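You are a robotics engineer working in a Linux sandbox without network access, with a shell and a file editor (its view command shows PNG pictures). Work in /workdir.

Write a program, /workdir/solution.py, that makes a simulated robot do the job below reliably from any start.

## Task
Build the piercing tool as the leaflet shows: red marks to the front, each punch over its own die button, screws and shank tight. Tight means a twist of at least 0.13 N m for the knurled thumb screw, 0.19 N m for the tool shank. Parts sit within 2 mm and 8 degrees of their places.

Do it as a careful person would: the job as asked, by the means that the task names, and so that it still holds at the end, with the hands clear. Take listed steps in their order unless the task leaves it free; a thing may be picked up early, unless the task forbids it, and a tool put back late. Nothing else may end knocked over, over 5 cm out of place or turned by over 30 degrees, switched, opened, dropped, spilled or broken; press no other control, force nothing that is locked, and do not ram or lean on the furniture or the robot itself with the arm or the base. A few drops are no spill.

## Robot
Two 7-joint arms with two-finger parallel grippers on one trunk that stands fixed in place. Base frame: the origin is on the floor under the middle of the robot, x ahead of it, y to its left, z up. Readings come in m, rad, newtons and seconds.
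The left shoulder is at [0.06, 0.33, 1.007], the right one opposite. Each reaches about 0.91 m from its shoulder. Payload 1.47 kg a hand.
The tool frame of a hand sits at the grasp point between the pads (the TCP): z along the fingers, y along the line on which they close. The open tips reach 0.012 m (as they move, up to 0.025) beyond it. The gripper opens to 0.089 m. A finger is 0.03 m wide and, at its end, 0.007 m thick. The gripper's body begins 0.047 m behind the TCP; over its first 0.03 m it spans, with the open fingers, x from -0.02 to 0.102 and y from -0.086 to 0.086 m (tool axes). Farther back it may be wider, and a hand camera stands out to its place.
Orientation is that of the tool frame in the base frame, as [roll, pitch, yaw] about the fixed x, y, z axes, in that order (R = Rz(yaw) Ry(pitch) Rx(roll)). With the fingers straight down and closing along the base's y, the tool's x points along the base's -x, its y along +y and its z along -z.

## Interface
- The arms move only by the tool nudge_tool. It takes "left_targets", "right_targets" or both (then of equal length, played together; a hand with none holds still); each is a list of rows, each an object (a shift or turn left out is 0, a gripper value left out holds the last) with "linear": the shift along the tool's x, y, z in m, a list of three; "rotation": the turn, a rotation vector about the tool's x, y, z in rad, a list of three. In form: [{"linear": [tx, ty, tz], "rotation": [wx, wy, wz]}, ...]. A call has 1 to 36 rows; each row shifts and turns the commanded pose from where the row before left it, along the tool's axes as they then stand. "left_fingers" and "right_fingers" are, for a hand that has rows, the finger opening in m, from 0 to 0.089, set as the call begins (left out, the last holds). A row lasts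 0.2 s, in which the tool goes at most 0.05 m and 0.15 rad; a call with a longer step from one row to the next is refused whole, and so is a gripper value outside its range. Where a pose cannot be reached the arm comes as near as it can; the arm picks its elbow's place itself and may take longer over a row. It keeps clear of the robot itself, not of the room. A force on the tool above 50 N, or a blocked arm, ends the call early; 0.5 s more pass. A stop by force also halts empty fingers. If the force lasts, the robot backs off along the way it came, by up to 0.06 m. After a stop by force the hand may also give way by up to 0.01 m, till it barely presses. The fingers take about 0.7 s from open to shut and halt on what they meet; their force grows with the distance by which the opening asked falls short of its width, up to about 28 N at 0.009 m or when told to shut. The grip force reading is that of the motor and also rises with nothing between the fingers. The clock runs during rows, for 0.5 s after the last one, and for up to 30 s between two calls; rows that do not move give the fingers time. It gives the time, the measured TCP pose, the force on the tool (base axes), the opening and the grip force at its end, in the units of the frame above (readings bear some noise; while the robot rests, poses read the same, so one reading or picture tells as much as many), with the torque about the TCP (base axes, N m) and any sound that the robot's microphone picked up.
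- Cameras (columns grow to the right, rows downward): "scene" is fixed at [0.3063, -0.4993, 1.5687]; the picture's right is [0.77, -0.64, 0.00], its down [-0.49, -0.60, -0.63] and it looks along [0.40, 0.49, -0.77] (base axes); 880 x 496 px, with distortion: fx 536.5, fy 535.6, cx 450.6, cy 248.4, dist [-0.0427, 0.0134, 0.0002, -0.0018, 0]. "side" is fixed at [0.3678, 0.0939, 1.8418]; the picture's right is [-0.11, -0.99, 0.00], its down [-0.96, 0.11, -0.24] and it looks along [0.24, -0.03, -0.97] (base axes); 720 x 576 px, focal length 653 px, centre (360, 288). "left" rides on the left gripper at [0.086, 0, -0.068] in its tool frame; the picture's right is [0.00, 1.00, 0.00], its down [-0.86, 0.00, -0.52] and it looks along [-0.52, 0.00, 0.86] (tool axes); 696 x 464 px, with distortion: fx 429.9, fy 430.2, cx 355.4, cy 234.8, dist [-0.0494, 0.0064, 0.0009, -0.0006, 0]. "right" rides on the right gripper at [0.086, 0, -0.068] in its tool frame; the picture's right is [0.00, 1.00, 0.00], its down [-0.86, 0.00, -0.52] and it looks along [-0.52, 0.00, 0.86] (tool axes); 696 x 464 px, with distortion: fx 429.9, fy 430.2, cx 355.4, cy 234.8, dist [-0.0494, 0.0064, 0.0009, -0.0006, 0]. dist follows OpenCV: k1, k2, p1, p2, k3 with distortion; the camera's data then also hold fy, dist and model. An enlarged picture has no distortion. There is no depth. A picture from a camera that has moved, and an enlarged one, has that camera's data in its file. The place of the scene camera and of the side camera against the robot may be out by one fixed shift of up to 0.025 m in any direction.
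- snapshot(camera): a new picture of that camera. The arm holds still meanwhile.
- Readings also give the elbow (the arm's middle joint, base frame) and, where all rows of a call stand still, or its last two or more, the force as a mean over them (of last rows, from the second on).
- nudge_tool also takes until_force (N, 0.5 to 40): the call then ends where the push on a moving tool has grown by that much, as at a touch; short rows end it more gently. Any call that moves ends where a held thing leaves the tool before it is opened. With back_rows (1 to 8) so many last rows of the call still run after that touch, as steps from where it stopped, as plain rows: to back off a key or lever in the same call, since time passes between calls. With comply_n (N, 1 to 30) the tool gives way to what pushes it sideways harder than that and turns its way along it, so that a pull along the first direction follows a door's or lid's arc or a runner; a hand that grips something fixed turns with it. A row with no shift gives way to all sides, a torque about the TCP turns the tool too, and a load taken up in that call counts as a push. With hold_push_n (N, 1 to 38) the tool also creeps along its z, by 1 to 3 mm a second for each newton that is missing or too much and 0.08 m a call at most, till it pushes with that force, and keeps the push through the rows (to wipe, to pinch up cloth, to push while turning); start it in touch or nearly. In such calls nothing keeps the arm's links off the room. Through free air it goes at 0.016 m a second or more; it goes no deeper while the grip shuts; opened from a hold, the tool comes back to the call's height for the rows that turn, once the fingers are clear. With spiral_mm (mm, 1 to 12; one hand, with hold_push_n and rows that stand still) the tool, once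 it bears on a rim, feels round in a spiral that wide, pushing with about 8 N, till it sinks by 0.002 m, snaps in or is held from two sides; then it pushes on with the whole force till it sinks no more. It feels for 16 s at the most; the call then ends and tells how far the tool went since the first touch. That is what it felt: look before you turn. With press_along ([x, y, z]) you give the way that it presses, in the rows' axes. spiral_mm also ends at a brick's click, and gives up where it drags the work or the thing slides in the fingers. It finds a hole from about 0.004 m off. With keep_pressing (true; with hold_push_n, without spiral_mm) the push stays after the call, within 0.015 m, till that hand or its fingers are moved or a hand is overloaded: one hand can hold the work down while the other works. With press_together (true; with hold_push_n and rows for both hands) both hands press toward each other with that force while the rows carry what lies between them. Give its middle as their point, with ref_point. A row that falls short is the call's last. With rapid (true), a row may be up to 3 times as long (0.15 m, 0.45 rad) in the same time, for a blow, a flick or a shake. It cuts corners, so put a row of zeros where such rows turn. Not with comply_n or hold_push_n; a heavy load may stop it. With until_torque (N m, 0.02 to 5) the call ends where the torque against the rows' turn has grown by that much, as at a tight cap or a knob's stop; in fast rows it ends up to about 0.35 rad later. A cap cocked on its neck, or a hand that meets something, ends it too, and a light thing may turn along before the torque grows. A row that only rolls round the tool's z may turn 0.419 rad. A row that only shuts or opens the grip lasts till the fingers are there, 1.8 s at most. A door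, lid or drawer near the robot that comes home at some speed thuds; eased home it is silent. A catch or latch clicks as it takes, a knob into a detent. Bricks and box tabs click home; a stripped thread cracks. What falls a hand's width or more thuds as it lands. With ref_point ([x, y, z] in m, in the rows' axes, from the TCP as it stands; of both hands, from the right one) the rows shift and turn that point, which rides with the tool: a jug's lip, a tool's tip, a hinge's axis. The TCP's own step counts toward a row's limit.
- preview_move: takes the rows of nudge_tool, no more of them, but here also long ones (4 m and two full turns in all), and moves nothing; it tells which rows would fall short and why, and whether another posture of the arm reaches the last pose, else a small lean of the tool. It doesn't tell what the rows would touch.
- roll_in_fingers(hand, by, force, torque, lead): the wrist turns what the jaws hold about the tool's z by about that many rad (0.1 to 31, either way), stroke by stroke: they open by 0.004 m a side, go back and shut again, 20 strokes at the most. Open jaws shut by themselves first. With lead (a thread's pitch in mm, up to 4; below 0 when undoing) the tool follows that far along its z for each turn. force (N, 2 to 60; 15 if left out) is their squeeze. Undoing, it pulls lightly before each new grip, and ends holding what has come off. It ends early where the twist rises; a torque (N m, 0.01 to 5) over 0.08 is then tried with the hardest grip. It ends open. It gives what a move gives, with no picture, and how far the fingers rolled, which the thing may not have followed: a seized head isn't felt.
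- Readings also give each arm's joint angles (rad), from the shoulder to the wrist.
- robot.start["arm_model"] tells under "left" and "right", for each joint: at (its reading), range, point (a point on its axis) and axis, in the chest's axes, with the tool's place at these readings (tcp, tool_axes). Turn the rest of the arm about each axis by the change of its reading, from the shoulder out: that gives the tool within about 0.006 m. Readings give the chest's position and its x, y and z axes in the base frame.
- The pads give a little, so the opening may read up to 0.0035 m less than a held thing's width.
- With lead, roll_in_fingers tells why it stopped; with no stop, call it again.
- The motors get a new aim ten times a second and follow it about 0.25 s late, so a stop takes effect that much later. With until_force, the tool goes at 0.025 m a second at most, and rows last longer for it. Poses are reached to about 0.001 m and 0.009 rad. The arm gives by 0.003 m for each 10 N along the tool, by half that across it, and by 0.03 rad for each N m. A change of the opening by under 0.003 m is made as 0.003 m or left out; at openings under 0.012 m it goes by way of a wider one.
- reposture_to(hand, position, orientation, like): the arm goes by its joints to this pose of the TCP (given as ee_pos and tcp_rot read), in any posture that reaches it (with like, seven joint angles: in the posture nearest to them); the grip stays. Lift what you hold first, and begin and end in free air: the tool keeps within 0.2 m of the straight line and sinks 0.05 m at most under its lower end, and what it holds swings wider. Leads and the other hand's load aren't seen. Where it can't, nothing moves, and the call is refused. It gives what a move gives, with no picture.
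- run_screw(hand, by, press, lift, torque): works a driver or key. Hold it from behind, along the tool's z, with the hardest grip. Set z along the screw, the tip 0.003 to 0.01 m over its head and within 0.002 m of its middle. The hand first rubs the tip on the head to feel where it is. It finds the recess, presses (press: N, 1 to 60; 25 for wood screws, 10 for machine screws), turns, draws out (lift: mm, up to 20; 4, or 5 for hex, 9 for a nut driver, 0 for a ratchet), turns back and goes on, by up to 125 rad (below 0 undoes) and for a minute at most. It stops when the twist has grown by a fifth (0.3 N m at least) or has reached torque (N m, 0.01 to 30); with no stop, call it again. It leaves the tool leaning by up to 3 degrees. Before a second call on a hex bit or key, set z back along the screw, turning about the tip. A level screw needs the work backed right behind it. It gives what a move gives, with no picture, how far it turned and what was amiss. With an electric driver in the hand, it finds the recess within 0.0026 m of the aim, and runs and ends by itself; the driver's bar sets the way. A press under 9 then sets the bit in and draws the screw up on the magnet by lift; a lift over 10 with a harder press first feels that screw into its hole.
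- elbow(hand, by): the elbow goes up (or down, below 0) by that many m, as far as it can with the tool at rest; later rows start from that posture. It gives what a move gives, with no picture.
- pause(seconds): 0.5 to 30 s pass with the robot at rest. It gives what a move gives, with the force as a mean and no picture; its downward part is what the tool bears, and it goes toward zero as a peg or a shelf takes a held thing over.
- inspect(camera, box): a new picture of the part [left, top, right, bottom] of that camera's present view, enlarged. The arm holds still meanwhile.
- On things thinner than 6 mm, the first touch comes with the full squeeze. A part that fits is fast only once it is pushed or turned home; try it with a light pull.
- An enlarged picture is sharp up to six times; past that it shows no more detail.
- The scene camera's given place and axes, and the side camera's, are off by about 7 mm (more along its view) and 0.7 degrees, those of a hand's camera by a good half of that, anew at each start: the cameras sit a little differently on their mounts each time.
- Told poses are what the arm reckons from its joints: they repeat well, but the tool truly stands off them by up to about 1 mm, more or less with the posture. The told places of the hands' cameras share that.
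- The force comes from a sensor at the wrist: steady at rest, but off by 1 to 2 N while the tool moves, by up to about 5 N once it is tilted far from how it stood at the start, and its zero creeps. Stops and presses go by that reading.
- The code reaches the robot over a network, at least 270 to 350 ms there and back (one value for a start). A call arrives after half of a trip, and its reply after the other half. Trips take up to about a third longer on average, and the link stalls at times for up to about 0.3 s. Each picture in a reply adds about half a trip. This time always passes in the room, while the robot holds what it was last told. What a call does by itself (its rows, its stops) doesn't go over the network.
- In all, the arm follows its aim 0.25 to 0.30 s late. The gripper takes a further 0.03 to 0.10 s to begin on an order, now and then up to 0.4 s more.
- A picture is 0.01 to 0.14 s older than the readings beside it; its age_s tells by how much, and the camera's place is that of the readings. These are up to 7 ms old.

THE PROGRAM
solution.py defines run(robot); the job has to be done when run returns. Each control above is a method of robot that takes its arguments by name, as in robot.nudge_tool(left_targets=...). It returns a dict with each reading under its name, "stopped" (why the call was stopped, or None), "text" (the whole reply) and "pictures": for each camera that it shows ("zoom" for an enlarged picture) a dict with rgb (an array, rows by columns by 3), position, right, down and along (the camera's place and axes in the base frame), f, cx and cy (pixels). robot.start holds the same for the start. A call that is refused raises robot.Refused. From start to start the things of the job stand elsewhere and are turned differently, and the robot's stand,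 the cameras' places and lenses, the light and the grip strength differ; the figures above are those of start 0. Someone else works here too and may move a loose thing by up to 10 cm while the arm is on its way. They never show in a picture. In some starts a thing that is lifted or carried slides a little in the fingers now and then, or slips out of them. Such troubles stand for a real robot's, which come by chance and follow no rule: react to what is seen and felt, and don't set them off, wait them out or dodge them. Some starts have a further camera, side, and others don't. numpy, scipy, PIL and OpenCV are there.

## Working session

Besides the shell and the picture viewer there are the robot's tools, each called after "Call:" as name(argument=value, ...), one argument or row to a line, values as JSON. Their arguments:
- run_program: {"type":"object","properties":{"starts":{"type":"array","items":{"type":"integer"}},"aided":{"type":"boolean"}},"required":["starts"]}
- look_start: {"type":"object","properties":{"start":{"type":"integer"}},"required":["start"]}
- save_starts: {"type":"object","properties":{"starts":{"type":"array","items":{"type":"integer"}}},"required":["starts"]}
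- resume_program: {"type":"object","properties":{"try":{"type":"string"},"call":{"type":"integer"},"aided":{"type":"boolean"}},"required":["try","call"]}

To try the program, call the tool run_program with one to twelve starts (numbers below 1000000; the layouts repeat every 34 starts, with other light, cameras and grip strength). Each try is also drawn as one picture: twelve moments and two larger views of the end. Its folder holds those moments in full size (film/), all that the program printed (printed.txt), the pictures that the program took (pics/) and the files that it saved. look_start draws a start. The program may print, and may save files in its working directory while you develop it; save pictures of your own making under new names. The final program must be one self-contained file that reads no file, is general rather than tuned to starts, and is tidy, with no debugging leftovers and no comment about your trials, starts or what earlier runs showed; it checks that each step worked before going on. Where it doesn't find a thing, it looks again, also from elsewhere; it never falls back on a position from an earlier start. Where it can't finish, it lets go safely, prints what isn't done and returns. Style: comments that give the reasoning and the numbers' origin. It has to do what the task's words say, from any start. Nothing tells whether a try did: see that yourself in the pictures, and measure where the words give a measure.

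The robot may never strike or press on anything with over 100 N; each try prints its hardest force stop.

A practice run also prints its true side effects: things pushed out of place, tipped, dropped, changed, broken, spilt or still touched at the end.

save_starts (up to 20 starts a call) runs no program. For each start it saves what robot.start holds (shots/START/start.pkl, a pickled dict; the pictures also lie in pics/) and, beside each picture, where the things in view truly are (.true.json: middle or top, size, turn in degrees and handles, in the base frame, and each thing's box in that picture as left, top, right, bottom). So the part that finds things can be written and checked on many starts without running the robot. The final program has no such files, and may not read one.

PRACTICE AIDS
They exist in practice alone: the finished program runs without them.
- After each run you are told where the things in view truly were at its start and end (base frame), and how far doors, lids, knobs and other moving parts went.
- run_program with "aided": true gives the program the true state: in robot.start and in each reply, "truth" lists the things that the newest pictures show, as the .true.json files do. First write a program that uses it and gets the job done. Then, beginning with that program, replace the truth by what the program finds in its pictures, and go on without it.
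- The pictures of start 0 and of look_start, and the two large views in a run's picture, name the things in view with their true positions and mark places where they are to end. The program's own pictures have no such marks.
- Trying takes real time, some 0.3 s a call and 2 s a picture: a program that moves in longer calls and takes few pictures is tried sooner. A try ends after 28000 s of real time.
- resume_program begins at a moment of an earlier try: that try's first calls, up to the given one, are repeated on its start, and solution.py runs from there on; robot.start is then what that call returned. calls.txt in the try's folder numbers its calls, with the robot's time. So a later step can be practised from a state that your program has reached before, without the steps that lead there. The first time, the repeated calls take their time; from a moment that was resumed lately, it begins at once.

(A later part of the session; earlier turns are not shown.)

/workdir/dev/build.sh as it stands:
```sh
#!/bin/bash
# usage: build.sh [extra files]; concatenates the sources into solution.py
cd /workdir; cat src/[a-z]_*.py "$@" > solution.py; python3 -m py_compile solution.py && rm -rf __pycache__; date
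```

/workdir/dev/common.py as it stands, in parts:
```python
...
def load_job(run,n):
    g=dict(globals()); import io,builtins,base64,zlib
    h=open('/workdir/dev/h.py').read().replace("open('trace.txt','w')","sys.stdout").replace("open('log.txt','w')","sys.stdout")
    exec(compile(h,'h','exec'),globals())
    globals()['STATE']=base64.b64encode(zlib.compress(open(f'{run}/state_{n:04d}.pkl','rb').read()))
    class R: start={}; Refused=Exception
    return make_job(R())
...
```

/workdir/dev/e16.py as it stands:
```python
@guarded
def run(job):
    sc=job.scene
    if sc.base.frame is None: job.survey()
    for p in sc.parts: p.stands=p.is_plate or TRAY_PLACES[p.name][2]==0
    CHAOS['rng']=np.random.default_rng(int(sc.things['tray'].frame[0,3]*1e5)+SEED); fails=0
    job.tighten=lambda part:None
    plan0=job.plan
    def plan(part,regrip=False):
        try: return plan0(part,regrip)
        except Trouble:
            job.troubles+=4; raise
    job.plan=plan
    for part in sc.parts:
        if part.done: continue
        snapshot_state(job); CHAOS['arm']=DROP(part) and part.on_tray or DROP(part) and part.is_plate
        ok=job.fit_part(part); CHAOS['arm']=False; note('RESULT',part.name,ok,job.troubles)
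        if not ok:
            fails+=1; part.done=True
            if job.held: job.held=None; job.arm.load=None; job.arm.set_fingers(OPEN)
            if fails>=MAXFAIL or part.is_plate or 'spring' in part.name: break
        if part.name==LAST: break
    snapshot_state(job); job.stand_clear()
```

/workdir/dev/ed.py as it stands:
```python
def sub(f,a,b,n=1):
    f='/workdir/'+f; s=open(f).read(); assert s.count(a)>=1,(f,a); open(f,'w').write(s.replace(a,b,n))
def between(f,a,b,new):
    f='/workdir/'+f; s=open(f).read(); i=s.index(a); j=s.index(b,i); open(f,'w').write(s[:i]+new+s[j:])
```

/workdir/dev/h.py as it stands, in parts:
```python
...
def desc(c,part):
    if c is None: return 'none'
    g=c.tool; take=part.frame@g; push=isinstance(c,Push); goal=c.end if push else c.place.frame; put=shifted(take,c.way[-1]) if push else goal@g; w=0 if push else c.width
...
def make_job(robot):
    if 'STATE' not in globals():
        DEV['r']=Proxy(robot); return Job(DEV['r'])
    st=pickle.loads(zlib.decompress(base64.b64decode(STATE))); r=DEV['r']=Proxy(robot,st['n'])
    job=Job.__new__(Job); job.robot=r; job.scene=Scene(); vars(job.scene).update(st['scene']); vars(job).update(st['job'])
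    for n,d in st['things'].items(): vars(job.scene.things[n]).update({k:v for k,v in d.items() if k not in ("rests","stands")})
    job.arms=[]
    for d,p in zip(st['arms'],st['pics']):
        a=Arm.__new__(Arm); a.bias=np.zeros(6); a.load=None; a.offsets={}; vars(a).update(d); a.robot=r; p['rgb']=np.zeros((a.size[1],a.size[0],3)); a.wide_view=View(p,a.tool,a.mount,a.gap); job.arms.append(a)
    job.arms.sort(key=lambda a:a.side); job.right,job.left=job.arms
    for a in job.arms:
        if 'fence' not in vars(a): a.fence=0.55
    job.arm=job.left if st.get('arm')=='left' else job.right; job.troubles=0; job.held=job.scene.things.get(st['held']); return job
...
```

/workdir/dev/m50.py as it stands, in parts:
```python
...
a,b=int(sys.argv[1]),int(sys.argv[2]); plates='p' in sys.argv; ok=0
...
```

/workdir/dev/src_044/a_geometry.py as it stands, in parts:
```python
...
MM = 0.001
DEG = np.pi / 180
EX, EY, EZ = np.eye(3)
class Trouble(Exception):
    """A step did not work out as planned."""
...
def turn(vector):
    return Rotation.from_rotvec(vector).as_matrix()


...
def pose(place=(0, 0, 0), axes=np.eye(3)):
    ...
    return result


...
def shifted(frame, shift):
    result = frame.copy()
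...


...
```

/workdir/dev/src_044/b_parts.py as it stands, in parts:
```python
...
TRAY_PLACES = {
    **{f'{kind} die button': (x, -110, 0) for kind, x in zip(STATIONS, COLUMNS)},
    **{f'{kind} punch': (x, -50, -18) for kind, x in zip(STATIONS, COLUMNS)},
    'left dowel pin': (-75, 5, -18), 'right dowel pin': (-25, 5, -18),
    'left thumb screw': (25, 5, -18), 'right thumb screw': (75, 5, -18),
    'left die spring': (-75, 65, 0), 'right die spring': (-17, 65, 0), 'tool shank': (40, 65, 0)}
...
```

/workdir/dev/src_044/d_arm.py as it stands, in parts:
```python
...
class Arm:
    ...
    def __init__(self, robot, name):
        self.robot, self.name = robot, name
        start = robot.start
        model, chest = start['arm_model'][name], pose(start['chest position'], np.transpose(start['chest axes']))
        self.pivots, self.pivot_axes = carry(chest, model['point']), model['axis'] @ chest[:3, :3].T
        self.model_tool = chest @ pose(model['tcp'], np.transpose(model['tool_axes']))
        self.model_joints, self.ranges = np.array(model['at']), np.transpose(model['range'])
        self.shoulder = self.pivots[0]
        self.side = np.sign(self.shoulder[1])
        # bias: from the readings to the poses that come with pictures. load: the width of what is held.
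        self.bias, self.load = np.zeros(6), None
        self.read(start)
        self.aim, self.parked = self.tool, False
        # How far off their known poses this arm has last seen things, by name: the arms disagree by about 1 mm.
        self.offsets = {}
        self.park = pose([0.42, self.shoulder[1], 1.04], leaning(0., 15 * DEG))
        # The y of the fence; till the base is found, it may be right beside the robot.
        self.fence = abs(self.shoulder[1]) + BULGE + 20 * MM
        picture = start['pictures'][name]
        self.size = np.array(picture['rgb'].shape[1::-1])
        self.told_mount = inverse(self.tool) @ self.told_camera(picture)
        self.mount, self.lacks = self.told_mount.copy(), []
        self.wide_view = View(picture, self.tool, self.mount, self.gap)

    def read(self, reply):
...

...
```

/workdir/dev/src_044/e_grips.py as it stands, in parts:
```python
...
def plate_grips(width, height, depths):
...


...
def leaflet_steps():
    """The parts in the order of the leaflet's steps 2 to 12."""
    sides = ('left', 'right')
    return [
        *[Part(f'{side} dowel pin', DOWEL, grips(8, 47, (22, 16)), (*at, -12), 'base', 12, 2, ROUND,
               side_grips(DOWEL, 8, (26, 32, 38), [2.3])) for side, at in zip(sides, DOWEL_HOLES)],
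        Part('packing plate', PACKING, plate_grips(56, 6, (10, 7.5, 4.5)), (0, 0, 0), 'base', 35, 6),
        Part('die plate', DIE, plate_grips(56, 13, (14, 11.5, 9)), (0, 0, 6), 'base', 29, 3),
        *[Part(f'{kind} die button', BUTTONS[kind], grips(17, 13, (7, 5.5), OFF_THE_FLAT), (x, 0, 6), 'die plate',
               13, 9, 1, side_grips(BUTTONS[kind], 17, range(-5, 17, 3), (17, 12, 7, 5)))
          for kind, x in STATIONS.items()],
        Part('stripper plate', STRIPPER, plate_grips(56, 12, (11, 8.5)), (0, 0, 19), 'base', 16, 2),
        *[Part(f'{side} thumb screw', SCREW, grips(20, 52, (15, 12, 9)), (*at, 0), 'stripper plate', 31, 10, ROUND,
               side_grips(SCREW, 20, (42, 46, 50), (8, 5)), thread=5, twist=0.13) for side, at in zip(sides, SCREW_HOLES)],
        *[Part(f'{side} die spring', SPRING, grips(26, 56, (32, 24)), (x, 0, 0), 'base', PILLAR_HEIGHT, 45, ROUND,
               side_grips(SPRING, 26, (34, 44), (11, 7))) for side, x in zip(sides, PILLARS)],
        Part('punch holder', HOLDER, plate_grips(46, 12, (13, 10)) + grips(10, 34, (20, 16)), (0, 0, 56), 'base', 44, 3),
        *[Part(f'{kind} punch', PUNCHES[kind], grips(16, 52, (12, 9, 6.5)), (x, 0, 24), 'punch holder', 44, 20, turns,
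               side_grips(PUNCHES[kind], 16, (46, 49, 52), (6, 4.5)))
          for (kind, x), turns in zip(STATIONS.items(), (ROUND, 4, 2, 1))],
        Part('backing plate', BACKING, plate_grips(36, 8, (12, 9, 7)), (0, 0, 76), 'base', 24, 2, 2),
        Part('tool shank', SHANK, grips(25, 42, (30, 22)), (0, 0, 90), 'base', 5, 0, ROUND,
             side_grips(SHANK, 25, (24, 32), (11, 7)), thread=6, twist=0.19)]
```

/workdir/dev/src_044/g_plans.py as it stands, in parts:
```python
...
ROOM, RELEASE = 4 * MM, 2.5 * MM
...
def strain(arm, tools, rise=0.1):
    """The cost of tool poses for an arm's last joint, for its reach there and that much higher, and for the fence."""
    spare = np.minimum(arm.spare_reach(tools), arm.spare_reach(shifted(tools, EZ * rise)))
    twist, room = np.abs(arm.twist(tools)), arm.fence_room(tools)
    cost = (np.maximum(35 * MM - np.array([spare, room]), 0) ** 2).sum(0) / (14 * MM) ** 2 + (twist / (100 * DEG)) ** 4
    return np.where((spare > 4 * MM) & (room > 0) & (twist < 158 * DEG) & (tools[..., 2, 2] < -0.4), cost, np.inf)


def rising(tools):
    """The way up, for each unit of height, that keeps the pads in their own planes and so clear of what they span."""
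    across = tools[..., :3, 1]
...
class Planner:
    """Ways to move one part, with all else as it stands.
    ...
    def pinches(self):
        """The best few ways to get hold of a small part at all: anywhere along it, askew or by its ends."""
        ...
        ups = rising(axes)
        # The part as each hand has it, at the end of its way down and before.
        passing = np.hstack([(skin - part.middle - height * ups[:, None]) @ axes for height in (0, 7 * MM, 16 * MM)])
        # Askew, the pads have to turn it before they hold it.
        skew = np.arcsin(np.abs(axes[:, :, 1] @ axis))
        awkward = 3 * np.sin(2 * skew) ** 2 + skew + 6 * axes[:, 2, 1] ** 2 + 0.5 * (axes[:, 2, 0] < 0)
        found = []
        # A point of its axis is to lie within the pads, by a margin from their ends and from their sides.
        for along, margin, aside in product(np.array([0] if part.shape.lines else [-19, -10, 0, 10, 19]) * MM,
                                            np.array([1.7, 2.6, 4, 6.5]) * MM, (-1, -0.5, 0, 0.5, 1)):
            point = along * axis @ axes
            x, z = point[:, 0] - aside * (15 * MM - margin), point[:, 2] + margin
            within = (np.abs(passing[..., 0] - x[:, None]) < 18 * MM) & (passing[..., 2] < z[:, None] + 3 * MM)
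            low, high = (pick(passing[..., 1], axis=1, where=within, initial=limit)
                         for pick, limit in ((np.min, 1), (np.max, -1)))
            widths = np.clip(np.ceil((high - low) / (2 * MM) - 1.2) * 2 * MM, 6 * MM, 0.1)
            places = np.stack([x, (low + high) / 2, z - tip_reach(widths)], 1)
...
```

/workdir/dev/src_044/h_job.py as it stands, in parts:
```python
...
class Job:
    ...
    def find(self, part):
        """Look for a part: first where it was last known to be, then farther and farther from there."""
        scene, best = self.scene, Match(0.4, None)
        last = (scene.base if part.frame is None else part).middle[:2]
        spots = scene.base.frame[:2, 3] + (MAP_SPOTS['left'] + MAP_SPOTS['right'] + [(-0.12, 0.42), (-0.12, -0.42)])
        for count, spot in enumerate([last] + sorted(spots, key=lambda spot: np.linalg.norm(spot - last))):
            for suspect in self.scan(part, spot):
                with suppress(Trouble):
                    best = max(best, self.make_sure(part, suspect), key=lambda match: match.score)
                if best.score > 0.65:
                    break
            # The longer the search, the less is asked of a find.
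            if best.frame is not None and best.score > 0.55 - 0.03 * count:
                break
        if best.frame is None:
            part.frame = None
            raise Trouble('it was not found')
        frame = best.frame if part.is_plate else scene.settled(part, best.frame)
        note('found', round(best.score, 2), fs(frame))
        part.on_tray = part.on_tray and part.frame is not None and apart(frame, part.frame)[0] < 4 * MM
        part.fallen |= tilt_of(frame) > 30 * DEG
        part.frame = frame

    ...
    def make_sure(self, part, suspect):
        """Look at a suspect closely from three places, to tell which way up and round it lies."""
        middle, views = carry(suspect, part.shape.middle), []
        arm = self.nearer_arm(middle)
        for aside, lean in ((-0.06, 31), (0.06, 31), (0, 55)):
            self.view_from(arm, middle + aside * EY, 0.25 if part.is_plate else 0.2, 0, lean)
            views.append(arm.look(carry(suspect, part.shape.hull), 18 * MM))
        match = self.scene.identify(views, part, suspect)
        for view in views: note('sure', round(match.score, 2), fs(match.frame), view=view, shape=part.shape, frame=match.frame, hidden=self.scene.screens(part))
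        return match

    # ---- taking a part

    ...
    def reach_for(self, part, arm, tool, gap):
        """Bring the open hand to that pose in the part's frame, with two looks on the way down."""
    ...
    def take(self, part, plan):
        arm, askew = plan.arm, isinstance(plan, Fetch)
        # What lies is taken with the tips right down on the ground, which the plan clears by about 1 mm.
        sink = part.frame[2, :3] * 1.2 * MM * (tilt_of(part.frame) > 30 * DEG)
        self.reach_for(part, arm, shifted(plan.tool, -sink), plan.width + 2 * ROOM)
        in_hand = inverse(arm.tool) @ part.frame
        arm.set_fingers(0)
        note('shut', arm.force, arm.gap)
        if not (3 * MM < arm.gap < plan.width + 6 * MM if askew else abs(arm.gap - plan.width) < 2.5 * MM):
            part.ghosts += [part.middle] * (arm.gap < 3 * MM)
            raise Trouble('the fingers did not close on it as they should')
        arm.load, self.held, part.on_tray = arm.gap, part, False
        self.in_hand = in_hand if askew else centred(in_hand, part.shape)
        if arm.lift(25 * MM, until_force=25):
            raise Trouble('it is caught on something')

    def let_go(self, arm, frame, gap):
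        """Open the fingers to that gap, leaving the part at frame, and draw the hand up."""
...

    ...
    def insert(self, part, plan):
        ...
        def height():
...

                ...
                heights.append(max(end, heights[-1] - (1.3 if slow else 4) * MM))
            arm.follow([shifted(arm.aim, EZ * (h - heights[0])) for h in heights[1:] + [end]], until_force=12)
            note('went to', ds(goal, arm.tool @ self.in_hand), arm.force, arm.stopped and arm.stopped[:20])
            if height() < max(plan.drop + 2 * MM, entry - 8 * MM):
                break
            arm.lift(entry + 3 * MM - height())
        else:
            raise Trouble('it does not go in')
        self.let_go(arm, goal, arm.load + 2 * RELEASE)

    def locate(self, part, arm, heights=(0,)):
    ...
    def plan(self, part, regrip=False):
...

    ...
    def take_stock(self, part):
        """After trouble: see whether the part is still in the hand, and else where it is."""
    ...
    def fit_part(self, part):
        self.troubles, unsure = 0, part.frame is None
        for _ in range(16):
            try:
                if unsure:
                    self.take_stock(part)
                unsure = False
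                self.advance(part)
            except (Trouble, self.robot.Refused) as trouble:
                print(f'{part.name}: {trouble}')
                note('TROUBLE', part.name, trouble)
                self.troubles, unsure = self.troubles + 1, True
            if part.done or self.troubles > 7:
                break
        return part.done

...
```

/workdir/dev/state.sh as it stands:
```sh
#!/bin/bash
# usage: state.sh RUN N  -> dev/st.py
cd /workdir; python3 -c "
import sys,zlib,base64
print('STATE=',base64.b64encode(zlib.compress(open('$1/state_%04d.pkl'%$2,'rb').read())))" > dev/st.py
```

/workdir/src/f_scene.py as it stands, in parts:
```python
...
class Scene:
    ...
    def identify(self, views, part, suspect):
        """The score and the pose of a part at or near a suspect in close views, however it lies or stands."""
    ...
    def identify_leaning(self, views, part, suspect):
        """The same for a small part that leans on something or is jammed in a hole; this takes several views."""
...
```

```bash
cd /workdir && python3 - <<'E'
exec(open('dev/ed.py').read())
sub('src/h_job.py',"""        match = self.scene.identify(views, part, suspect)
""","""        match = self.scene.identify(views, part, suspect)
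        if 0.2 < match.score < 0.72 and not part.is_plate:
            match = max(match, self.scene.identify_leaning(views, part, match.frame), key=lambda found: found.score)
""")
sub('src/h_job.py',"""        return match

    # ---- taking""","""        # A button scores about 0.1 more than the shiny pins, and so do the empty seats that look like it.
        return match._replace(score=match.score - 0.12 * bool(part.shape.lines))

    # ---- taking""")
sub('src/h_job.py',"0.55 - 0.03 * count","0.55 - 0.02 * count")
sub('src/h_job.py',"""        self.let_go(arm, goal, arm.load + 2 * RELEASE)
""","""        stuck = height() > plan.drop + 2.5 * MM
        self.let_go(arm, goal, arm.load + 2 * RELEASE)
        if stuck:
            raise Trouble('it has not gone right down')
""")
sub('src/h_job.py',"""        self.reach_for(part, arm, shifted(plan.tool, -sink), plan.width + 2 * ROOM)
""","""        arm.tried.append(part.frame @ plan.tool)
        self.reach_for(part, arm, shifted(plan.tool, -sink), plan.width + 2 * ROOM)
""")
sub('src/h_job.py',"""        self.troubles, unsure = 0, part.frame is None
""","""        self.troubles, unsure = 0, part.frame is None
        for arm in self.arms:
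            arm.tried = []
""")
sub('src/d_arm.py',"""        self.offsets = {}
""","""        self.offsets = {}
        # The poses at which it has set out to take the present part.
        self.tried = []
""")
sub('src/g_plans.py',"""(twist / (100 * DEG)) ** 4
""","""(twist / (100 * DEG)) ** 4
    # What has been tried in vain is better done another way.
    for tried in arm.tried:
        cost = cost + 5 * ((np.linalg.norm(tools[..., :3, 3] - tried[:3, 3], axis=-1) < 15 * MM)
                           & (np.abs(tools[..., :3, :3] - tried[:3, :3]).max((-2, -1)) < 0.3))
""")
sub('dev/h.py',"a.offsets={};","a.offsets={}; a.tried=[];")
E
grep -n "strain(" src/*.py | cut -c1-150; cat dev/m50.py dev/falls.py | head -80
```

```text
src/g_plans.py:35:def strain(arm, tools, rise=0.1):
src/g_plans.py:90:        costs[:, suited] = [strain(arm, tools[suited], rise) for arm in self.arms]
src/g_plans.py:196:        axes = ATTITUDES[np.isfinite([strain(arm, pose(part.middle, ATTITUDES)) for arm in self.arms]).any(0)]
src/g_plans.py:218:        costs = costs + np.array([strain(arm, tools) for arm in self.arms]) + np.where(widths < 0.075, 0, np.inf)
src/g_plans.py:236:            costs = np.where(alike, cost + strain(arm, frames @ tool) + crowded + rest, np.inf)
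src/g_plans.py:250:        costs = (np.array([strain(arm, tools) for arm in self.arms]) + 3 + 2 * tools[:, 2, 2]
src/g_plans.py:289:                        strain(arm, hands) + crowding(self.relief, hands, SHUT_HAND)[0]))
src/g_plans.py:328:        costs = [strain(arm, poses) + 3 * arm.parked + np.linalg.norm((poses - arm.aim)[:, :3, :3], axis=(1, 2))
"""Follow plans through to the seat, assuming each move does what it should."""
exec(open('/workdir/dev/falls.py').read())
a,b=int(sys.argv[1]),int(sys.argv[2]); plates='p' in sys.argv; ok=0
for seed in (range(a,b) if 'l' not in sys.argv else map(int,sys.argv[4:])):
    job,part,s=fall(seed,plates); t0=time.time(); chain=['%.0f'%(tilt_of(part.frame)/DEG)]; m=part.middle; f0=part.frame
    for k in range(6):
        try: plan=job.plan(part)
        except Trouble as e: chain.append('FAIL'); break
        part.frame=plan.end if isinstance(plan,Push) else plan.place.frame
        g=None if isinstance(plan,Push) else plan.place.guide
        chain.append('%s%.0f>%s'%(type(plan).__name__[0],plan.cost,g.name[:4] if g else '%.0f'%(tilt_of(part.frame)/DEG)))
        if g and g.name==part.guide: ok+=1; break
    else: chain.append('FAIL')
    if chain[-1]=='FAIL':
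        part.frame=f0; im=topview(job,part); cv2.putText(im,'%d %s'%(seed,part.name),(4,24),0,0.8,(0,255,255),2); cv2.imwrite('v/f%03d.png'%seed,im)
    if chain[-1]=='FAIL' or 'v' in sys.argv: print(seed,s,part.name,np.round(m*1e3),'%.0fs'%(time.time()-t0),*chain,flush=True)
print('ok',ok,'of',b-a)
"""Random resting poses of dropped parts on the true layouts."""
exec(open('/workdir/dev/dry.py').read().split("def dry(")[0])
load_job('runs/028_start1',33)
def note(*a,**k): pass
JOBS={}
def staged(s,k):
    if s not in JOBS:
        r=Fake(pickle.load(open(f'/workdir/shots/{s}/start.pkl','rb'))); job=Job(r); r.bind(job); true_scene(job.scene,s)
        JOBS[s]=job,{n:t.frame.copy() for n,t in job.scene.things.items()}
    job,frames=JOBS[s]; sc=job.scene; r=job.robot; job.held=None
    for n,f in frames.items(): sc.things[n].frame=f.copy()
    for a in job.arms: a.load=None; a.read(r.reply('x',0)); a.aim=a.tool; a.straighten(); a.fence=sc.base.frame[1,3]+FENCE
    for i,p in enumerate(sc.parts):
        p.done=p.seated=i<k; p.fallen=False; p.on_tray=i>=k and not p.is_plate; p.ghosts=[]
        if i<k: p.frame=shifted(sc.seat_of(p).frame,-EZ*p.thread)
    return job,sc.parts[k]
def fall(seed,plates=False):
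    rng=np.random.default_rng(seed); s=int(rng.integers(17))
    ks=[i for i,p in enumerate(leaflet_steps_cached) if p.is_plate==plates]; job,part=staged(s,int(rng.choice(ks))); sc=job.scene
    a,b=part.middle[:2],sc.seat_of(part).frame[:2,3]; rel=sc.relief(part)
    while True:
        p=a+(b-a)*np.clip(rng.uniform(-0.25,1.3),0,1); way=rng.normal(size=2)*rng.choice([0.025,0.06],p=[0.7,0.3])
        yaw=rng.uniform(0,2*np.pi)
        tilt,roll=(0,0) if plates else part.rests[rng.integers(len(part.rests))] if part.shape.lines and rng.random()<0.3 else (rng.choice([0,180]),0) if part.shape.lines else part.rests[-1]
        if plates: yaw=yaw_of(part.frame)+wrap(-np.pi/2-yaw_of(part.frame))*rng.random()+rng.normal()*0.3
        post_=at_mm(yaw=yaw)@part.posture(tilt,roll); pts=part.shape.skin
        for share in np.arange(1,0.3,-0.03):
            f=shifted(post_,np.r_[p+share*way,0]); f=shifted(f,EZ*rel.rise(f,pts,0))
            w=carry(f,pts); low=w[:,2].min(); cells=((w[:,:2]-rel.CORNER)/MM).astype(int); under=rel.widened[0][cells[:,0],cells[:,1]]
            if (under>low-1.5*MM).mean()>(0.5 if plates else 0.8) and sc.is_on_table(carry(f,part.shape.middle)):
                part.frame=f; part.fallen=tilt>0; part.on_tray=False; return job,part,s
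leaflet_steps_cached=leaflet_steps()
def topview(job,part,extra=()):
    rel=job.scene.relief(); h=rel.widened[0]; im=np.clip((h-0.74)*2200+40,0,255).astype(np.uint8); im=cv2.cvtColor(im,cv2.COLOR_GRAY2BGR)
    for pts,col in [(carry(part.frame,part.shape.skin),(0,0,255))]+list(extra):
        for c in ((pts[:,:2]-rel.CORNER)/MM).astype(int): cv2.circle(im,(int(c[1]),int(c[0])),1,col,-1)
    y=int((job.scene.base.frame[1,3]+0.75)*1000); lo=y-520 if not part.is_plate else y-200
    return im[230:680,lo:lo+720][::-1,::-1].copy()
```

```bash
cd /workdir && cat > dev/p.py <<'E'
SEED=1; MAXFAIL=4; LAST='tool shank'; DROP=lambda p: not p.is_plate and 'button' not in p.name
def PRE(job):
    for a in job.arms: a.read(job.robot.start); a.aim=a.tool
    job.robot.n=477; job.left.parked=False; job.arm=job.left; part=job.scene.things['triangular die button']
    part.on_tray=False; part.frame=pose([0.7065,-0.008,0.83]); job.take_stock(part)
E
python3 - <<'E'
exec(open('/workdir/dev/ed.py').read())
sub('dev/e16.py',"    for p in sc.parts: p.stands=p.is_plate or TRAY_PLACES[p.name][2]==0\n","    if 'PRE' in globals(): PRE(job)\n")
E
dev/state.sh runs/043_start5 462 && dev/build.sh dev/st.py dev/h.py dev/p.py dev/e16.py; grep -n "^477\|^ *477" runs/043_start5/calls.txt | cut -c1-200; (OMP_NUM_THREADS=1 nice python3 dev/m50.py 100 160 v p > /tmp/plates.txt 2>&1 &)
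```

```text
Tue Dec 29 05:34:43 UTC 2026
477:477 1088.9 s nudge_tool
```

Call:
resume_program(
  try="043_start5",
  call=477,
  aided=true,
)

```text
start 5: the program ran to its end; ended at 1729 s after 267 calls; force stops 0; side effects: none; picture: runs/044_start5/film.png
truly, at the start (base frame, m): packing plate middle [0.597, 0.36, 0.761], turned -89.0 degrees; die plate middle [0.683, 0.362, 0.764], turned -89.0 degrees; stripper plate middle [0.783, 0.309, 0.761], turned -62.0 degrees; punch holder middle [0.899, 0.406, 0.769], turned -98.0 degrees; backing plate middle [0.588, 0.135, 0.762], turned -107.0 degrees; round die button middle [0.625, -0.141, 0.77], turned -117.0 degrees; round punch middle [0.678, -0.167, 0.772], turned -117.0 degrees; square die button middle [0.603, -0.186, 0.77], turned -117.0 degrees; square punch middle [0.656, -0.212, 0.772], turned -117.0 degrees; oblong die button middle [0.581, -0.231, 0.77], turned -117.0 degrees; oblong punch middle [0.633, -0.257, 0.772], turned -117.0 degrees; triangular die button middle [0.558, -0.275, 0.77], turned -117.0 degrees; triangular punch middle [0.611, -0.302, 0.772], turned -117.0 degrees; dowel pin middle [0.727, -0.192, 0.769], turned -117.0 degrees; die spring middle [0.781, -0.219, 0.792], turned -117.0 degrees; dowel pin middle [0.705, -0.237, 0.769], turned -117.0 degrees
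truly, at the end (base frame, m): packing plate middle [0.711, 0.03, 0.765], turned -90.0 degrees; die plate middle [0.711, 0.03, 0.774], turned -90.0 degrees; stripper plate middle [0.712, 0.031, 0.791], turned -90.0 degrees; punch holder middle [0.899, 0.406, 0.769], turned -98.0 degrees; backing plate middle [0.588, 0.135, 0.762], turned -107.0 degrees; round die button middle [0.712, 0.073, 0.774], turned -87.0 degrees; round punch middle [0.678, -0.167, 0.772], turned -117.0 degrees; square die button middle [0.713, 0.05, 0.774], turned -91.0 degrees; square punch middle [0.656, -0.212, 0.772], turned -117.0 degrees; oblong die button middle [0.713, 0.01, 0.774], turned -92.0 degrees; oblong punch middle [0.633, -0.257, 0.772], turned -117.0 degrees; triangular die button middle [0.712, -0.013, 0.784], turned 77.0 degrees; triangular punch middle [0.611, -0.302, 0.772], turned -117.0 degrees; dowel pin middle [0.693, 0.061, 0.774], turned -101.0 degrees; die spring middle [0.781, -0.219, 0.792], turned -117.0 degrees; dowel pin middle [0.731, -0.019, 0.774], turned 11.0 degrees
triangular die button: no hand can get at it
triangular die button: no hand can get at it
stripper plate: it has not gone right down
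stripper plate: it has not gone right down
stripper plate: it has not gone right down
stripper plate: it has not gone right down
stripper plate: it has moved in the fingers
stripper plate: it has not gone right down
stripper plate: it has not gone right down
stripper plate: it has not gone right down
```

```bash
cd /workdir; R=$(ls -d runs/* | tail -1); grep -v "suspect\|sure\|wide\|guide\|seen\|down \[\|shut\|held\|miss\|placed\|pressed" $R/log.txt | cut -c1-190 | head -120; cat /tmp/plates.txt
```

```text
501 found 0.73 [708.6 -11.2 776.6] yaw 76.44 tilt 36.85
501   truth [([712.0, -13.0, 784.0], 77.0, 38)] mid [712.2 -11.6 781.9] [ 0.6  -0.06  0.8 ]
501 TROUBLE triangular die button no hand can get at it
512 found 0.66 [708.6 -11.3 776.5] yaw 75.41 tilt 36.74
512   truth [([712.0, -13.0, 784.0], 77.0, 38)] mid [712.3 -11.6 781.9] [ 0.6  -0.06  0.8 ]
512 TROUBLE triangular die button no hand can get at it
512 RESULT triangular die button False 10
512 stripper plate  1.9 l az0 l20 at [-2  0  6] w56 d0.9 spare 46 42 tw 63 72 to [711  30 780] y0
530 went to [0.02 0.96 5.26] [ 0.13 -0.65  0.18] [ 1.2 -0.5  2.6] None
532 TROUBLE stripper plate it has not gone right down
543 found 0.88 [711.2  29.2 784.5] yaw -89.61 tilt 4.14
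543   truth [([711.0, 30.0, 791.0], -90.0, 4)] mid [711.2  29.6 790.5] [0.01 0.07 1.  ]
543 stripper plate  2.8 l az0 l20 at [-8  0  6] w56 d0.9 spare 47 43 tw 74 73 to [711  30 780] y0
562 went to [0.31 0.97 4.77] [ 0.09 -1.09  0.02] [ 0.7 -0.9  2.4] None
564 TROUBLE stripper plate it has not gone right down
576 found 0.88 [711.3  29.7 784.6] yaw -89.63 tilt 4.20
576   truth [([711.0, 31.0, 791.0], -90.0, 4)] mid [711.4  30.1 790.6] [0.01 0.07 1.  ]
576 stripper plate  3.7 l az0 l15 at [7 0 5] w56 d0.2 spare 35 31 tw 71 70 to [711  30 780] y0
593 went to [0.78 1.11 5.23] [ 0.18 -0.54 -0.04] [-1.7  2.2  4.2] None
595 TROUBLE stripper plate it has not gone right down
606 found 0.9 [712.3  29.6 784.2] yaw -89.78 tilt 4.12
606   truth [([712.0, 31.0, 791.0], -90.0, 4)] mid [712.3  30.1 790.2] [0.   0.07 1.  ]
606 stripper plate  4.9 l az180 l-20 at [-2  0  6] w56 d0.2 spare 45 42 tw -106 -108 to [711  30 780] y0
624 went to [0.31 1.37 3.67] [ 0.19 -0.49  0.06] [-0.6 -0.6  4.1] None
626 TROUBLE stripper plate it has not gone right down
637 found 0.89 [712.4  29.9 784.4] yaw -89.73 tilt 4.01
637   truth [([712.0, 31.0, 791.0], -90.0, 4)] mid [712.4  30.3 790.4] [0.01 0.07 1.  ]
637 stripper plate  6.7 l az0 l20 at [28  0  6] w56 d0.2 spare 35 32 tw 72 70 to [711  30 780] y0
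652 went to [ 0.55  0.7  12.69] [ 0.01 -0.71 -0.17] [ 0.5 -0.4 -4.3] stopped in row 9 (le
657 TROUBLE stripper plate it has moved in the fingers
658 stripper plate  10.5 l az-0 l15 at [27  0  6] w56 d0.0 spare 29 160 tw 70 57 to [526 -30 739] y0
665 stripper plate  4.4 r az180 l25 at [ 4  0 10] w56 d0.6 spare 223 29 tw -71 -71 to [711  30 780] y0
685 went to [-0.86  0.09  5.14] [-0.04  0.42  0.03] [-0.5  0.9  3.9] None
687 TROUBLE stripper plate it has not gone right down
698 found 0.89 [711.1  31.5 784.2] yaw -89.58 tilt 4.43
698   truth [([711.0, 31.0, 791.0], -90.0, 4)] mid [711.1  32.  790.2] [0.   0.08 1.  ]
698 stripper plate  8.7 r az180 l25 at [ 4  0 10] w56 d0.6 spare 20 29 tw -69 -71 to [711  30 780] y0
713 went to [-0.7   0.42  5.16] [0.21 0.27 0.02] [0.7 1.9 3.3] None
715 TROUBLE stripper plate it has not gone right down
726 found 0.87 [711.7  31.5 783.9] yaw -89.63 tilt 4.47
726   truth [([712.0, 31.0, 791.0], -90.0, 4)] mid [711.7  31.9 789.8] [-0.    0.08  1.  ]
726 stripper plate  12.7 l az0 l10 at [-24   0   4] w56 d0.2 spare 41 34 tw 72 70 to [711  30 780] y0
741 went to [0.01 1.3  2.96] [ 0.24 -0.7   0.23] [0.8 0.7 2. ] None
743 TROUBLE stripper plate it has not gone right down
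743 RESULT stripper plate False 8
744 END
100 13 backing plate [563. 265. 743.] 34s 0 FAIL
101 5 backing plate [640. 124. 743.] 19s 0 P25>0 P17>0 C2>base
102 7 packing plate [759.  73. 764.] 3s 0 P34>0 C19>0 C6>base
103 9 die plate [736. -13. 774.] 0s 0 C9>base
104 11 backing plate [489.  15. 743.] 2s 0 FAIL
105 4 punch holder [850. 165. 756.] 0s 0 C0>base
106 9 backing plate [625.  34. 743.] 24s 0 FAIL
107 1 punch holder [834. 207. 756.] 0s 0 C0>base
108 0 backing plate [507.  24. 743.] 1s 0 FAIL
109 9 stripper plate [732. -19. 786.] 0s 0 C3>base
110 10 backing plate [629. 137. 743.] 27s 0 FAIL
111 8 packing plate [665. 175. 764.] 2s 0 P16>0 C5>base
112 3 packing plate [672.  35. 764.] 0s 0 C7>base
113 4 packing plate [676. 160. 764.] 0s 0 C5>base
114 2 punch holder [756. 237. 756.] 0s 0 C0>base
115 10 punch holder [995. 405. 756.] 4s 0 FAIL
116 4 packing plate [659. 323. 773.] 0s 0 C5>base
117 2 backing plate [626. 118. 743.] 19s 0 FAIL
118 6 backing plate [620. -52. 743.] 24s 0 FAIL
119 7 backing plate [631.  -2. 743.] 21s 0 FAIL
120 5 backing plate [612.  47. 743.] 9s 0 FAIL
121 4 punch holder [849. 216. 756.] 3s 0 C7>0 C0>base
122 14 backing plate [608. 103. 743.] 25s 0 FAIL
123 0 punch holder [750. 464. 756.] 2s 0 C7>0 C0>base
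124 14 punch holder [782. 211. 756.] 0s 0 C0>base
125 7 backing plate [628. -12. 743.] 3s 0 FAIL
126 5 packing plate [726.  45. 764.] 3s 0 P19>0 C12>base
127 8 packing plate [752.  76. 764.] 1s 0 C14>0 C3>base
128 12 punch holder [844. 212. 756.] 0s 0 C1>base
129 9 die plate [712. -10. 774.] 0s 0 C12>base
130 12 stripper plate [721.  32. 786.] 0s 0 C6>base
131 7 punch holder [794. 231. 756.] 0s 0 C0>base
132 14 packing plate [610.  21. 742.] 0s 0 C10>base
133 8 backing plate [618. 100. 743.] 16s 0 FAIL
134 13 backing plate [486. 145. 743.] 2s 0 FAIL
135 8 stripper plate [732. 137. 786.] 0s 0 C5>base
136 16 packing plate [741.   9. 764.] 2s 0 P23>0 C7>base
137 8 backing plate [615. 140. 743.] 22s 0 FAIL
138 10 stripper plate [677. 279. 745.] 0s 0 C1>base
139 7 stripper plate [711.  41. 786.] 0s 0 C2>base
140 10 punch holder [728. 240. 756.] 0s 0 C0>base
141 6 punch holder [847. 489. 756.] 2s 0 C10>0 C0>base
142 0 packing plate [620.  76. 742.] 10s 0 P26>0 P18>0 C6>base
143 15 stripper plate [689. -21. 786.] 2s 0 C11>0 C4>base
144 5 punch holder [817. 191. 756.] 0s 0 C0>base
145 8 punch holder [724. 275. 756.] 0s 0 C1>base
146 14 backing plate [582.  17. 743.] 26s 0 FAIL
147 0 backing plate [639. 115. 743.] 20s 0 FAIL
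148 1 punch holder [783. 179. 756.] 0s 0 C0>base
149 5 packing plate [706.  35. 764.] 2s 0 C20>0 C6>base
150 8 packing plate [675.  57. 764.] 2s 0 P16>0 C7>base
151 12 stripper plate [733. 233. 745.] 0s 0 C6>base
152 11 die plate [741. 199. 746.] 0s 0 C5>base
153 11 backing plate [663.  31. 765.] 5s 0 P25>0 P17>0 C2>base
154 5 stripper plate [735.  24. 786.] 0s 0 C4>base
155 1 die plate [687.  40. 774.] 0s 0 C7>base
156 16 packing plate [629. 140. 742.] 3s 0 P24>0 C18>0 C6>base
157 0 die plate [719.  18. 774.] 4s 0 P17>0 C13>0 C5>base
158 7 backing plate [488.  52. 743.] 1s 0 FAIL
159 14 backing plate [612. 109. 743.] 23s 0 FAIL
ok 41 of 60
```

```bash
cd /workdir; ls -d runs/* | tail -3; diff -r src dev/src_044 | grep -c '^[<>]'; pgrep -af python | head
```

```text
runs/042_start3
runs/043_start5
runs/044_start5
43
```

```bash
cd /workdir && python3 - <<'E'
exec(open('dev/ed.py').read())
sub('src/e_grips.py',"plate_grips(36, 8, (12, 9, 7))","plate_grips(36, 8, (12, 9, 6.5))")
sub('src/g_plans.py',"np.array([0] if part.shape.lines else [-19, -10, 0, 10, 19]) * MM","np.array([-4, 0, 4] if part.shape.lines else [-19, -10, 0, 10, 19]) * MM")
sub('dev/falls.py',"a.load=None;","a.load=None; a.tried=[];")
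E
cat > dev/m62.py <<'E'
exec(open('/workdir/dev/common.py').read())
job=load_job('runs/043_start5',462); sc=job.scene; part=sc.things['triangular die button']
def note(*a,**k): pass
part.on_tray=False; part.fallen=True
for az in (0,45,90,135,180,225,270,315):
  for tilt in (37,143):
    ax=turn(az*DEG*EZ)@turn(tilt*DEG*EY)@turn(76*DEG*EZ); part.frame=pose(np.array([712.2,-11.6,781.9])*MM,ax)@pose(-part.shape.middle); t=time.time()
    try: p=job.plan(part); print(az,tilt,desc(p,part),'%.0fs'%(time.time()-t),flush=True)
    except Trouble as e: print(az,tilt,e,len(Planner(job.arms,sc,part).pinches()),flush=True)
E
OMP_NUM_THREADS=1 timeout 560 python3 dev/m50.py 0 0 v p l 100 101 104 106 108 110 117 118 119 120 122 125 133 134 137 146 147 158 159 > /tmp/plates.txt 2>&1 & OMP_NUM_THREADS=1 timeout 560 python3 dev/m62.py; wait; cat /tmp/plates.txt
```

```text
0 37 FETCH  24.6 l az-86 l82 at [-2 -1 24] w16 d0.0 spare 153 260 tw -44 37 to [568  -8 743] y139 15s
0 143 FETCH  38.9 l az-46 l-25 at [-7 11 -1] w18 d0.0 spare 159 271 tw 27 9 to [557 -10 755] y-169 15s
45 37 FETCH  27.4 l az-155 l47 at [-10   5  18] w20 d0.0 spare 156 268 tw 27 10 to [558 -12 743] y-146 16s
45 143 FETCH  42.6 r az3 l-39 at [-10   8  -3] w20 d0.0 spare 68 302 tw 90 24 to [562 -64 755] y-64 15s
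90 37 FETCH  24.0 l az140 l26 at [-7 11 14] w20 d0.0 spare 154 236 tw 53 -61 to [573 -63 743] y-71 15s
90 143 FETCH  45.7 l az68 l-66 at [-7  0 -9] w18 d0.0 spare 151 262 tw 53 -56 to [573 -13 755] y-49 15s
135 37  14.5 r az-90 l35 at [ 0 -9 16] w17 d0.0 spare 39 207 tw -97 -80 to [561 -60 739] y-90 16s
135 143 FETCH  38.6 l az106 l-85 at [  1   0 -11] w16 d0.0 spare 150 234 tw 53 42 to [574 -62 755] y-34 16s
180 37 FETCH  23.4 l az74 l25 at [ 1 13 14] w18 d0.0 spare 159 236 tw 27 -6 to [574 -60 743] y-11 16s
180 143 FETCH  38.9 l az114 l-82 at [  2   0 -11] w16 d0.0 spare 153 260 tw -44 37 to [574 -12 755] y-19 15s
225 37 FETCH  26.8 l az25 l39 at [ 6 11 17] w20 d0.0 spare 157 261 tw 27 12 to [573  -7 743] y34 17s
225 143 FETCH  42.0 l az-162 l-41 at [ 6 11 -4] w20 d0.0 spare 153 264 tw 53 53 to [574  -7 755] y56 18s
270 37 FETCH  31.1 l az-40 l66 at [ 6  3 22] w18 d0.0 spare 151 269 tw 53 53 to [561  -6 743] y79 19s
270 143 FETCH  39.3 l az-112 l-26 at [ 1 13 -1] w18 d0.0 spare 154 273 tw 53 53 to [561  -5 755] y101 18s
315 37 FETCH  24.4 l az-78 l85 at [ 0  0 24] w16 d0.0 spare 150 269 tw 53 53 to [558  -7 743] y124 18s
315 143 FETCH  37.4 l az-74 l-21 at [-4 13 -1] w16 d0.0 spare 154 246 tw 53 41 to [558 -57 755] y146 19s
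Traceback (most recent call last):
  File "/workdir/dev/m50.py", line 4, in <module>
    for seed in (range(a,b) if 'l' not in sys.argv else map(int,sys.argv[4:])):
                 ^^^^^^^^^^^^^^^^^^^^^^^^^^^^^^^^^^^^^^^^^^^^^^^^^^^^^^^^^^^^
ValueError: invalid literal for int() with base 10: 'p'
```

```bash
cd /workdir && python3 - <<'E'
exec(open('/workdir/dev/ed.py').read())
sub('dev/m50.py',"sys.argv[4:]","sys.argv[sys.argv.index('l')+1:]")
sub('dev/e16.py',"part.is_plate or 'spring' in part.name","part.is_plate or 'spring' in part.name or 'button' in part.name")
sub('dev/e16.py',"    job.plan=plan\n","""    job.plan=plan; advance0=job.advance
    def advance(part):
        if job.troubles>=4: job.troubles=9; raise Trouble('harness: enough')
        advance0(part)
    job.advance=advance
""")
E
dev/build.sh dev/st.py dev/h.py dev/p.py dev/e16.py; (OMP_NUM_THREADS=1 nice python3 dev/m50.py 0 0 v p l 100 101 104 106 108 110 117 118 119 120 122 125 133 134 137 146 147 158 159 > /tmp/plates.txt 2>&1 &)
```

```text
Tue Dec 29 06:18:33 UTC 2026
```

Call:
resume_program(
  try="043_start5",
  call=477,
  aided=true,
)

```text
start 5: the program ran to its end; ended at 3530 s after 1126 calls; force stops 0; side effects: none; picture: runs/045_start5/film.png
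truly, at the start (base frame, m): packing plate middle [0.597, 0.36, 0.761], turned -89.0 degrees; die plate middle [0.683, 0.362, 0.764], turned -89.0 degrees; stripper plate middle [0.783, 0.309, 0.761], turned -62.0 degrees; punch holder middle [0.899, 0.406, 0.769], turned -98.0 degrees; backing plate middle [0.588, 0.135, 0.762], turned -107.0 degrees; round die button middle [0.625, -0.141, 0.77], turned -117.0 degrees; round punch middle [0.678, -0.167, 0.772], turned -117.0 degrees; square die button middle [0.603, -0.186, 0.77], turned -117.0 degrees; square punch middle [0.656, -0.212, 0.772], turned -117.0 degrees; oblong die button middle [0.581, -0.231, 0.77], turned -117.0 degrees; oblong punch middle [0.633, -0.257, 0.772], turned -117.0 degrees; triangular die button middle [0.558, -0.275, 0.77], turned -117.0 degrees; triangular punch middle [0.611, -0.302, 0.772], turned -117.0 degrees; dowel pin middle [0.727, -0.192, 0.769], turned -117.0 degrees; die spring middle [0.781, -0.219, 0.792], turned -117.0 degrees; dowel pin middle [0.705, -0.237, 0.769], turned -117.0 degrees
truly, at the end (base frame, m): packing plate middle [0.711, 0.03, 0.765], turned -90.0 degrees; die plate middle [0.711, 0.03, 0.774], turned -90.0 degrees; stripper plate middle [0.711, 0.029, 0.787], turned -90.0 degrees; punch holder middle [0.711, 0.03, 0.835], turned -90.0 degrees; backing plate middle [0.711, 0.031, 0.842], turned -90.0 degrees; round die button middle [0.713, 0.073, 0.774], turned -87.0 degrees; round punch middle [0.711, 0.073, 0.812], turned -27.0 degrees; square die button middle [0.712, 0.05, 0.774], turned -91.0 degrees; square punch middle [0.67, -0.226, 0.77], turned -127.0 degrees; oblong punch middle [0.711, 0.01, 0.812], turned -87.0 degrees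; triangular punch middle [0.711, -0.012, 0.812], turned -90.0 degrees; die spring middle [0.711, 0.108, 0.79], turned 73.0 degrees; dowel pin middle [0.73, -0.019, 0.773], turned 11.0 degrees; die spring middle [0.711, -0.049, 0.79], turned 72.0 degrees; knurled thumb screw middle [0.73, 0.061, 0.787], turned -145.0 degrees; knurled thumb screw middle [0.683, -0.115, 0.765], turned 97.0 degrees
left thumb screw: it slipped out of the fingers
left thumb screw: it has not gone right down
left thumb screw: it has not gone right down
right thumb screw: it slipped out of the fingers
right thumb screw: no hand can get at it
right thumb screw: harness: enough
left die spring: it slipped out of the fingers
right die spring: it has moved in the fingers
right die spring: it slipped out of the fingers
round punch: it slipped out of the fingers
square punch: it slipped out of the fingers
square punch: it does not go in
square punch: it has moved in the fingers
square punch: no hand can get at it
oblong punch: it slipped out of the fingers
oblong punch: it has not gone right down
triangular punch: it slipped out of the fingers
tool shank: it slipped out of the fingers
```

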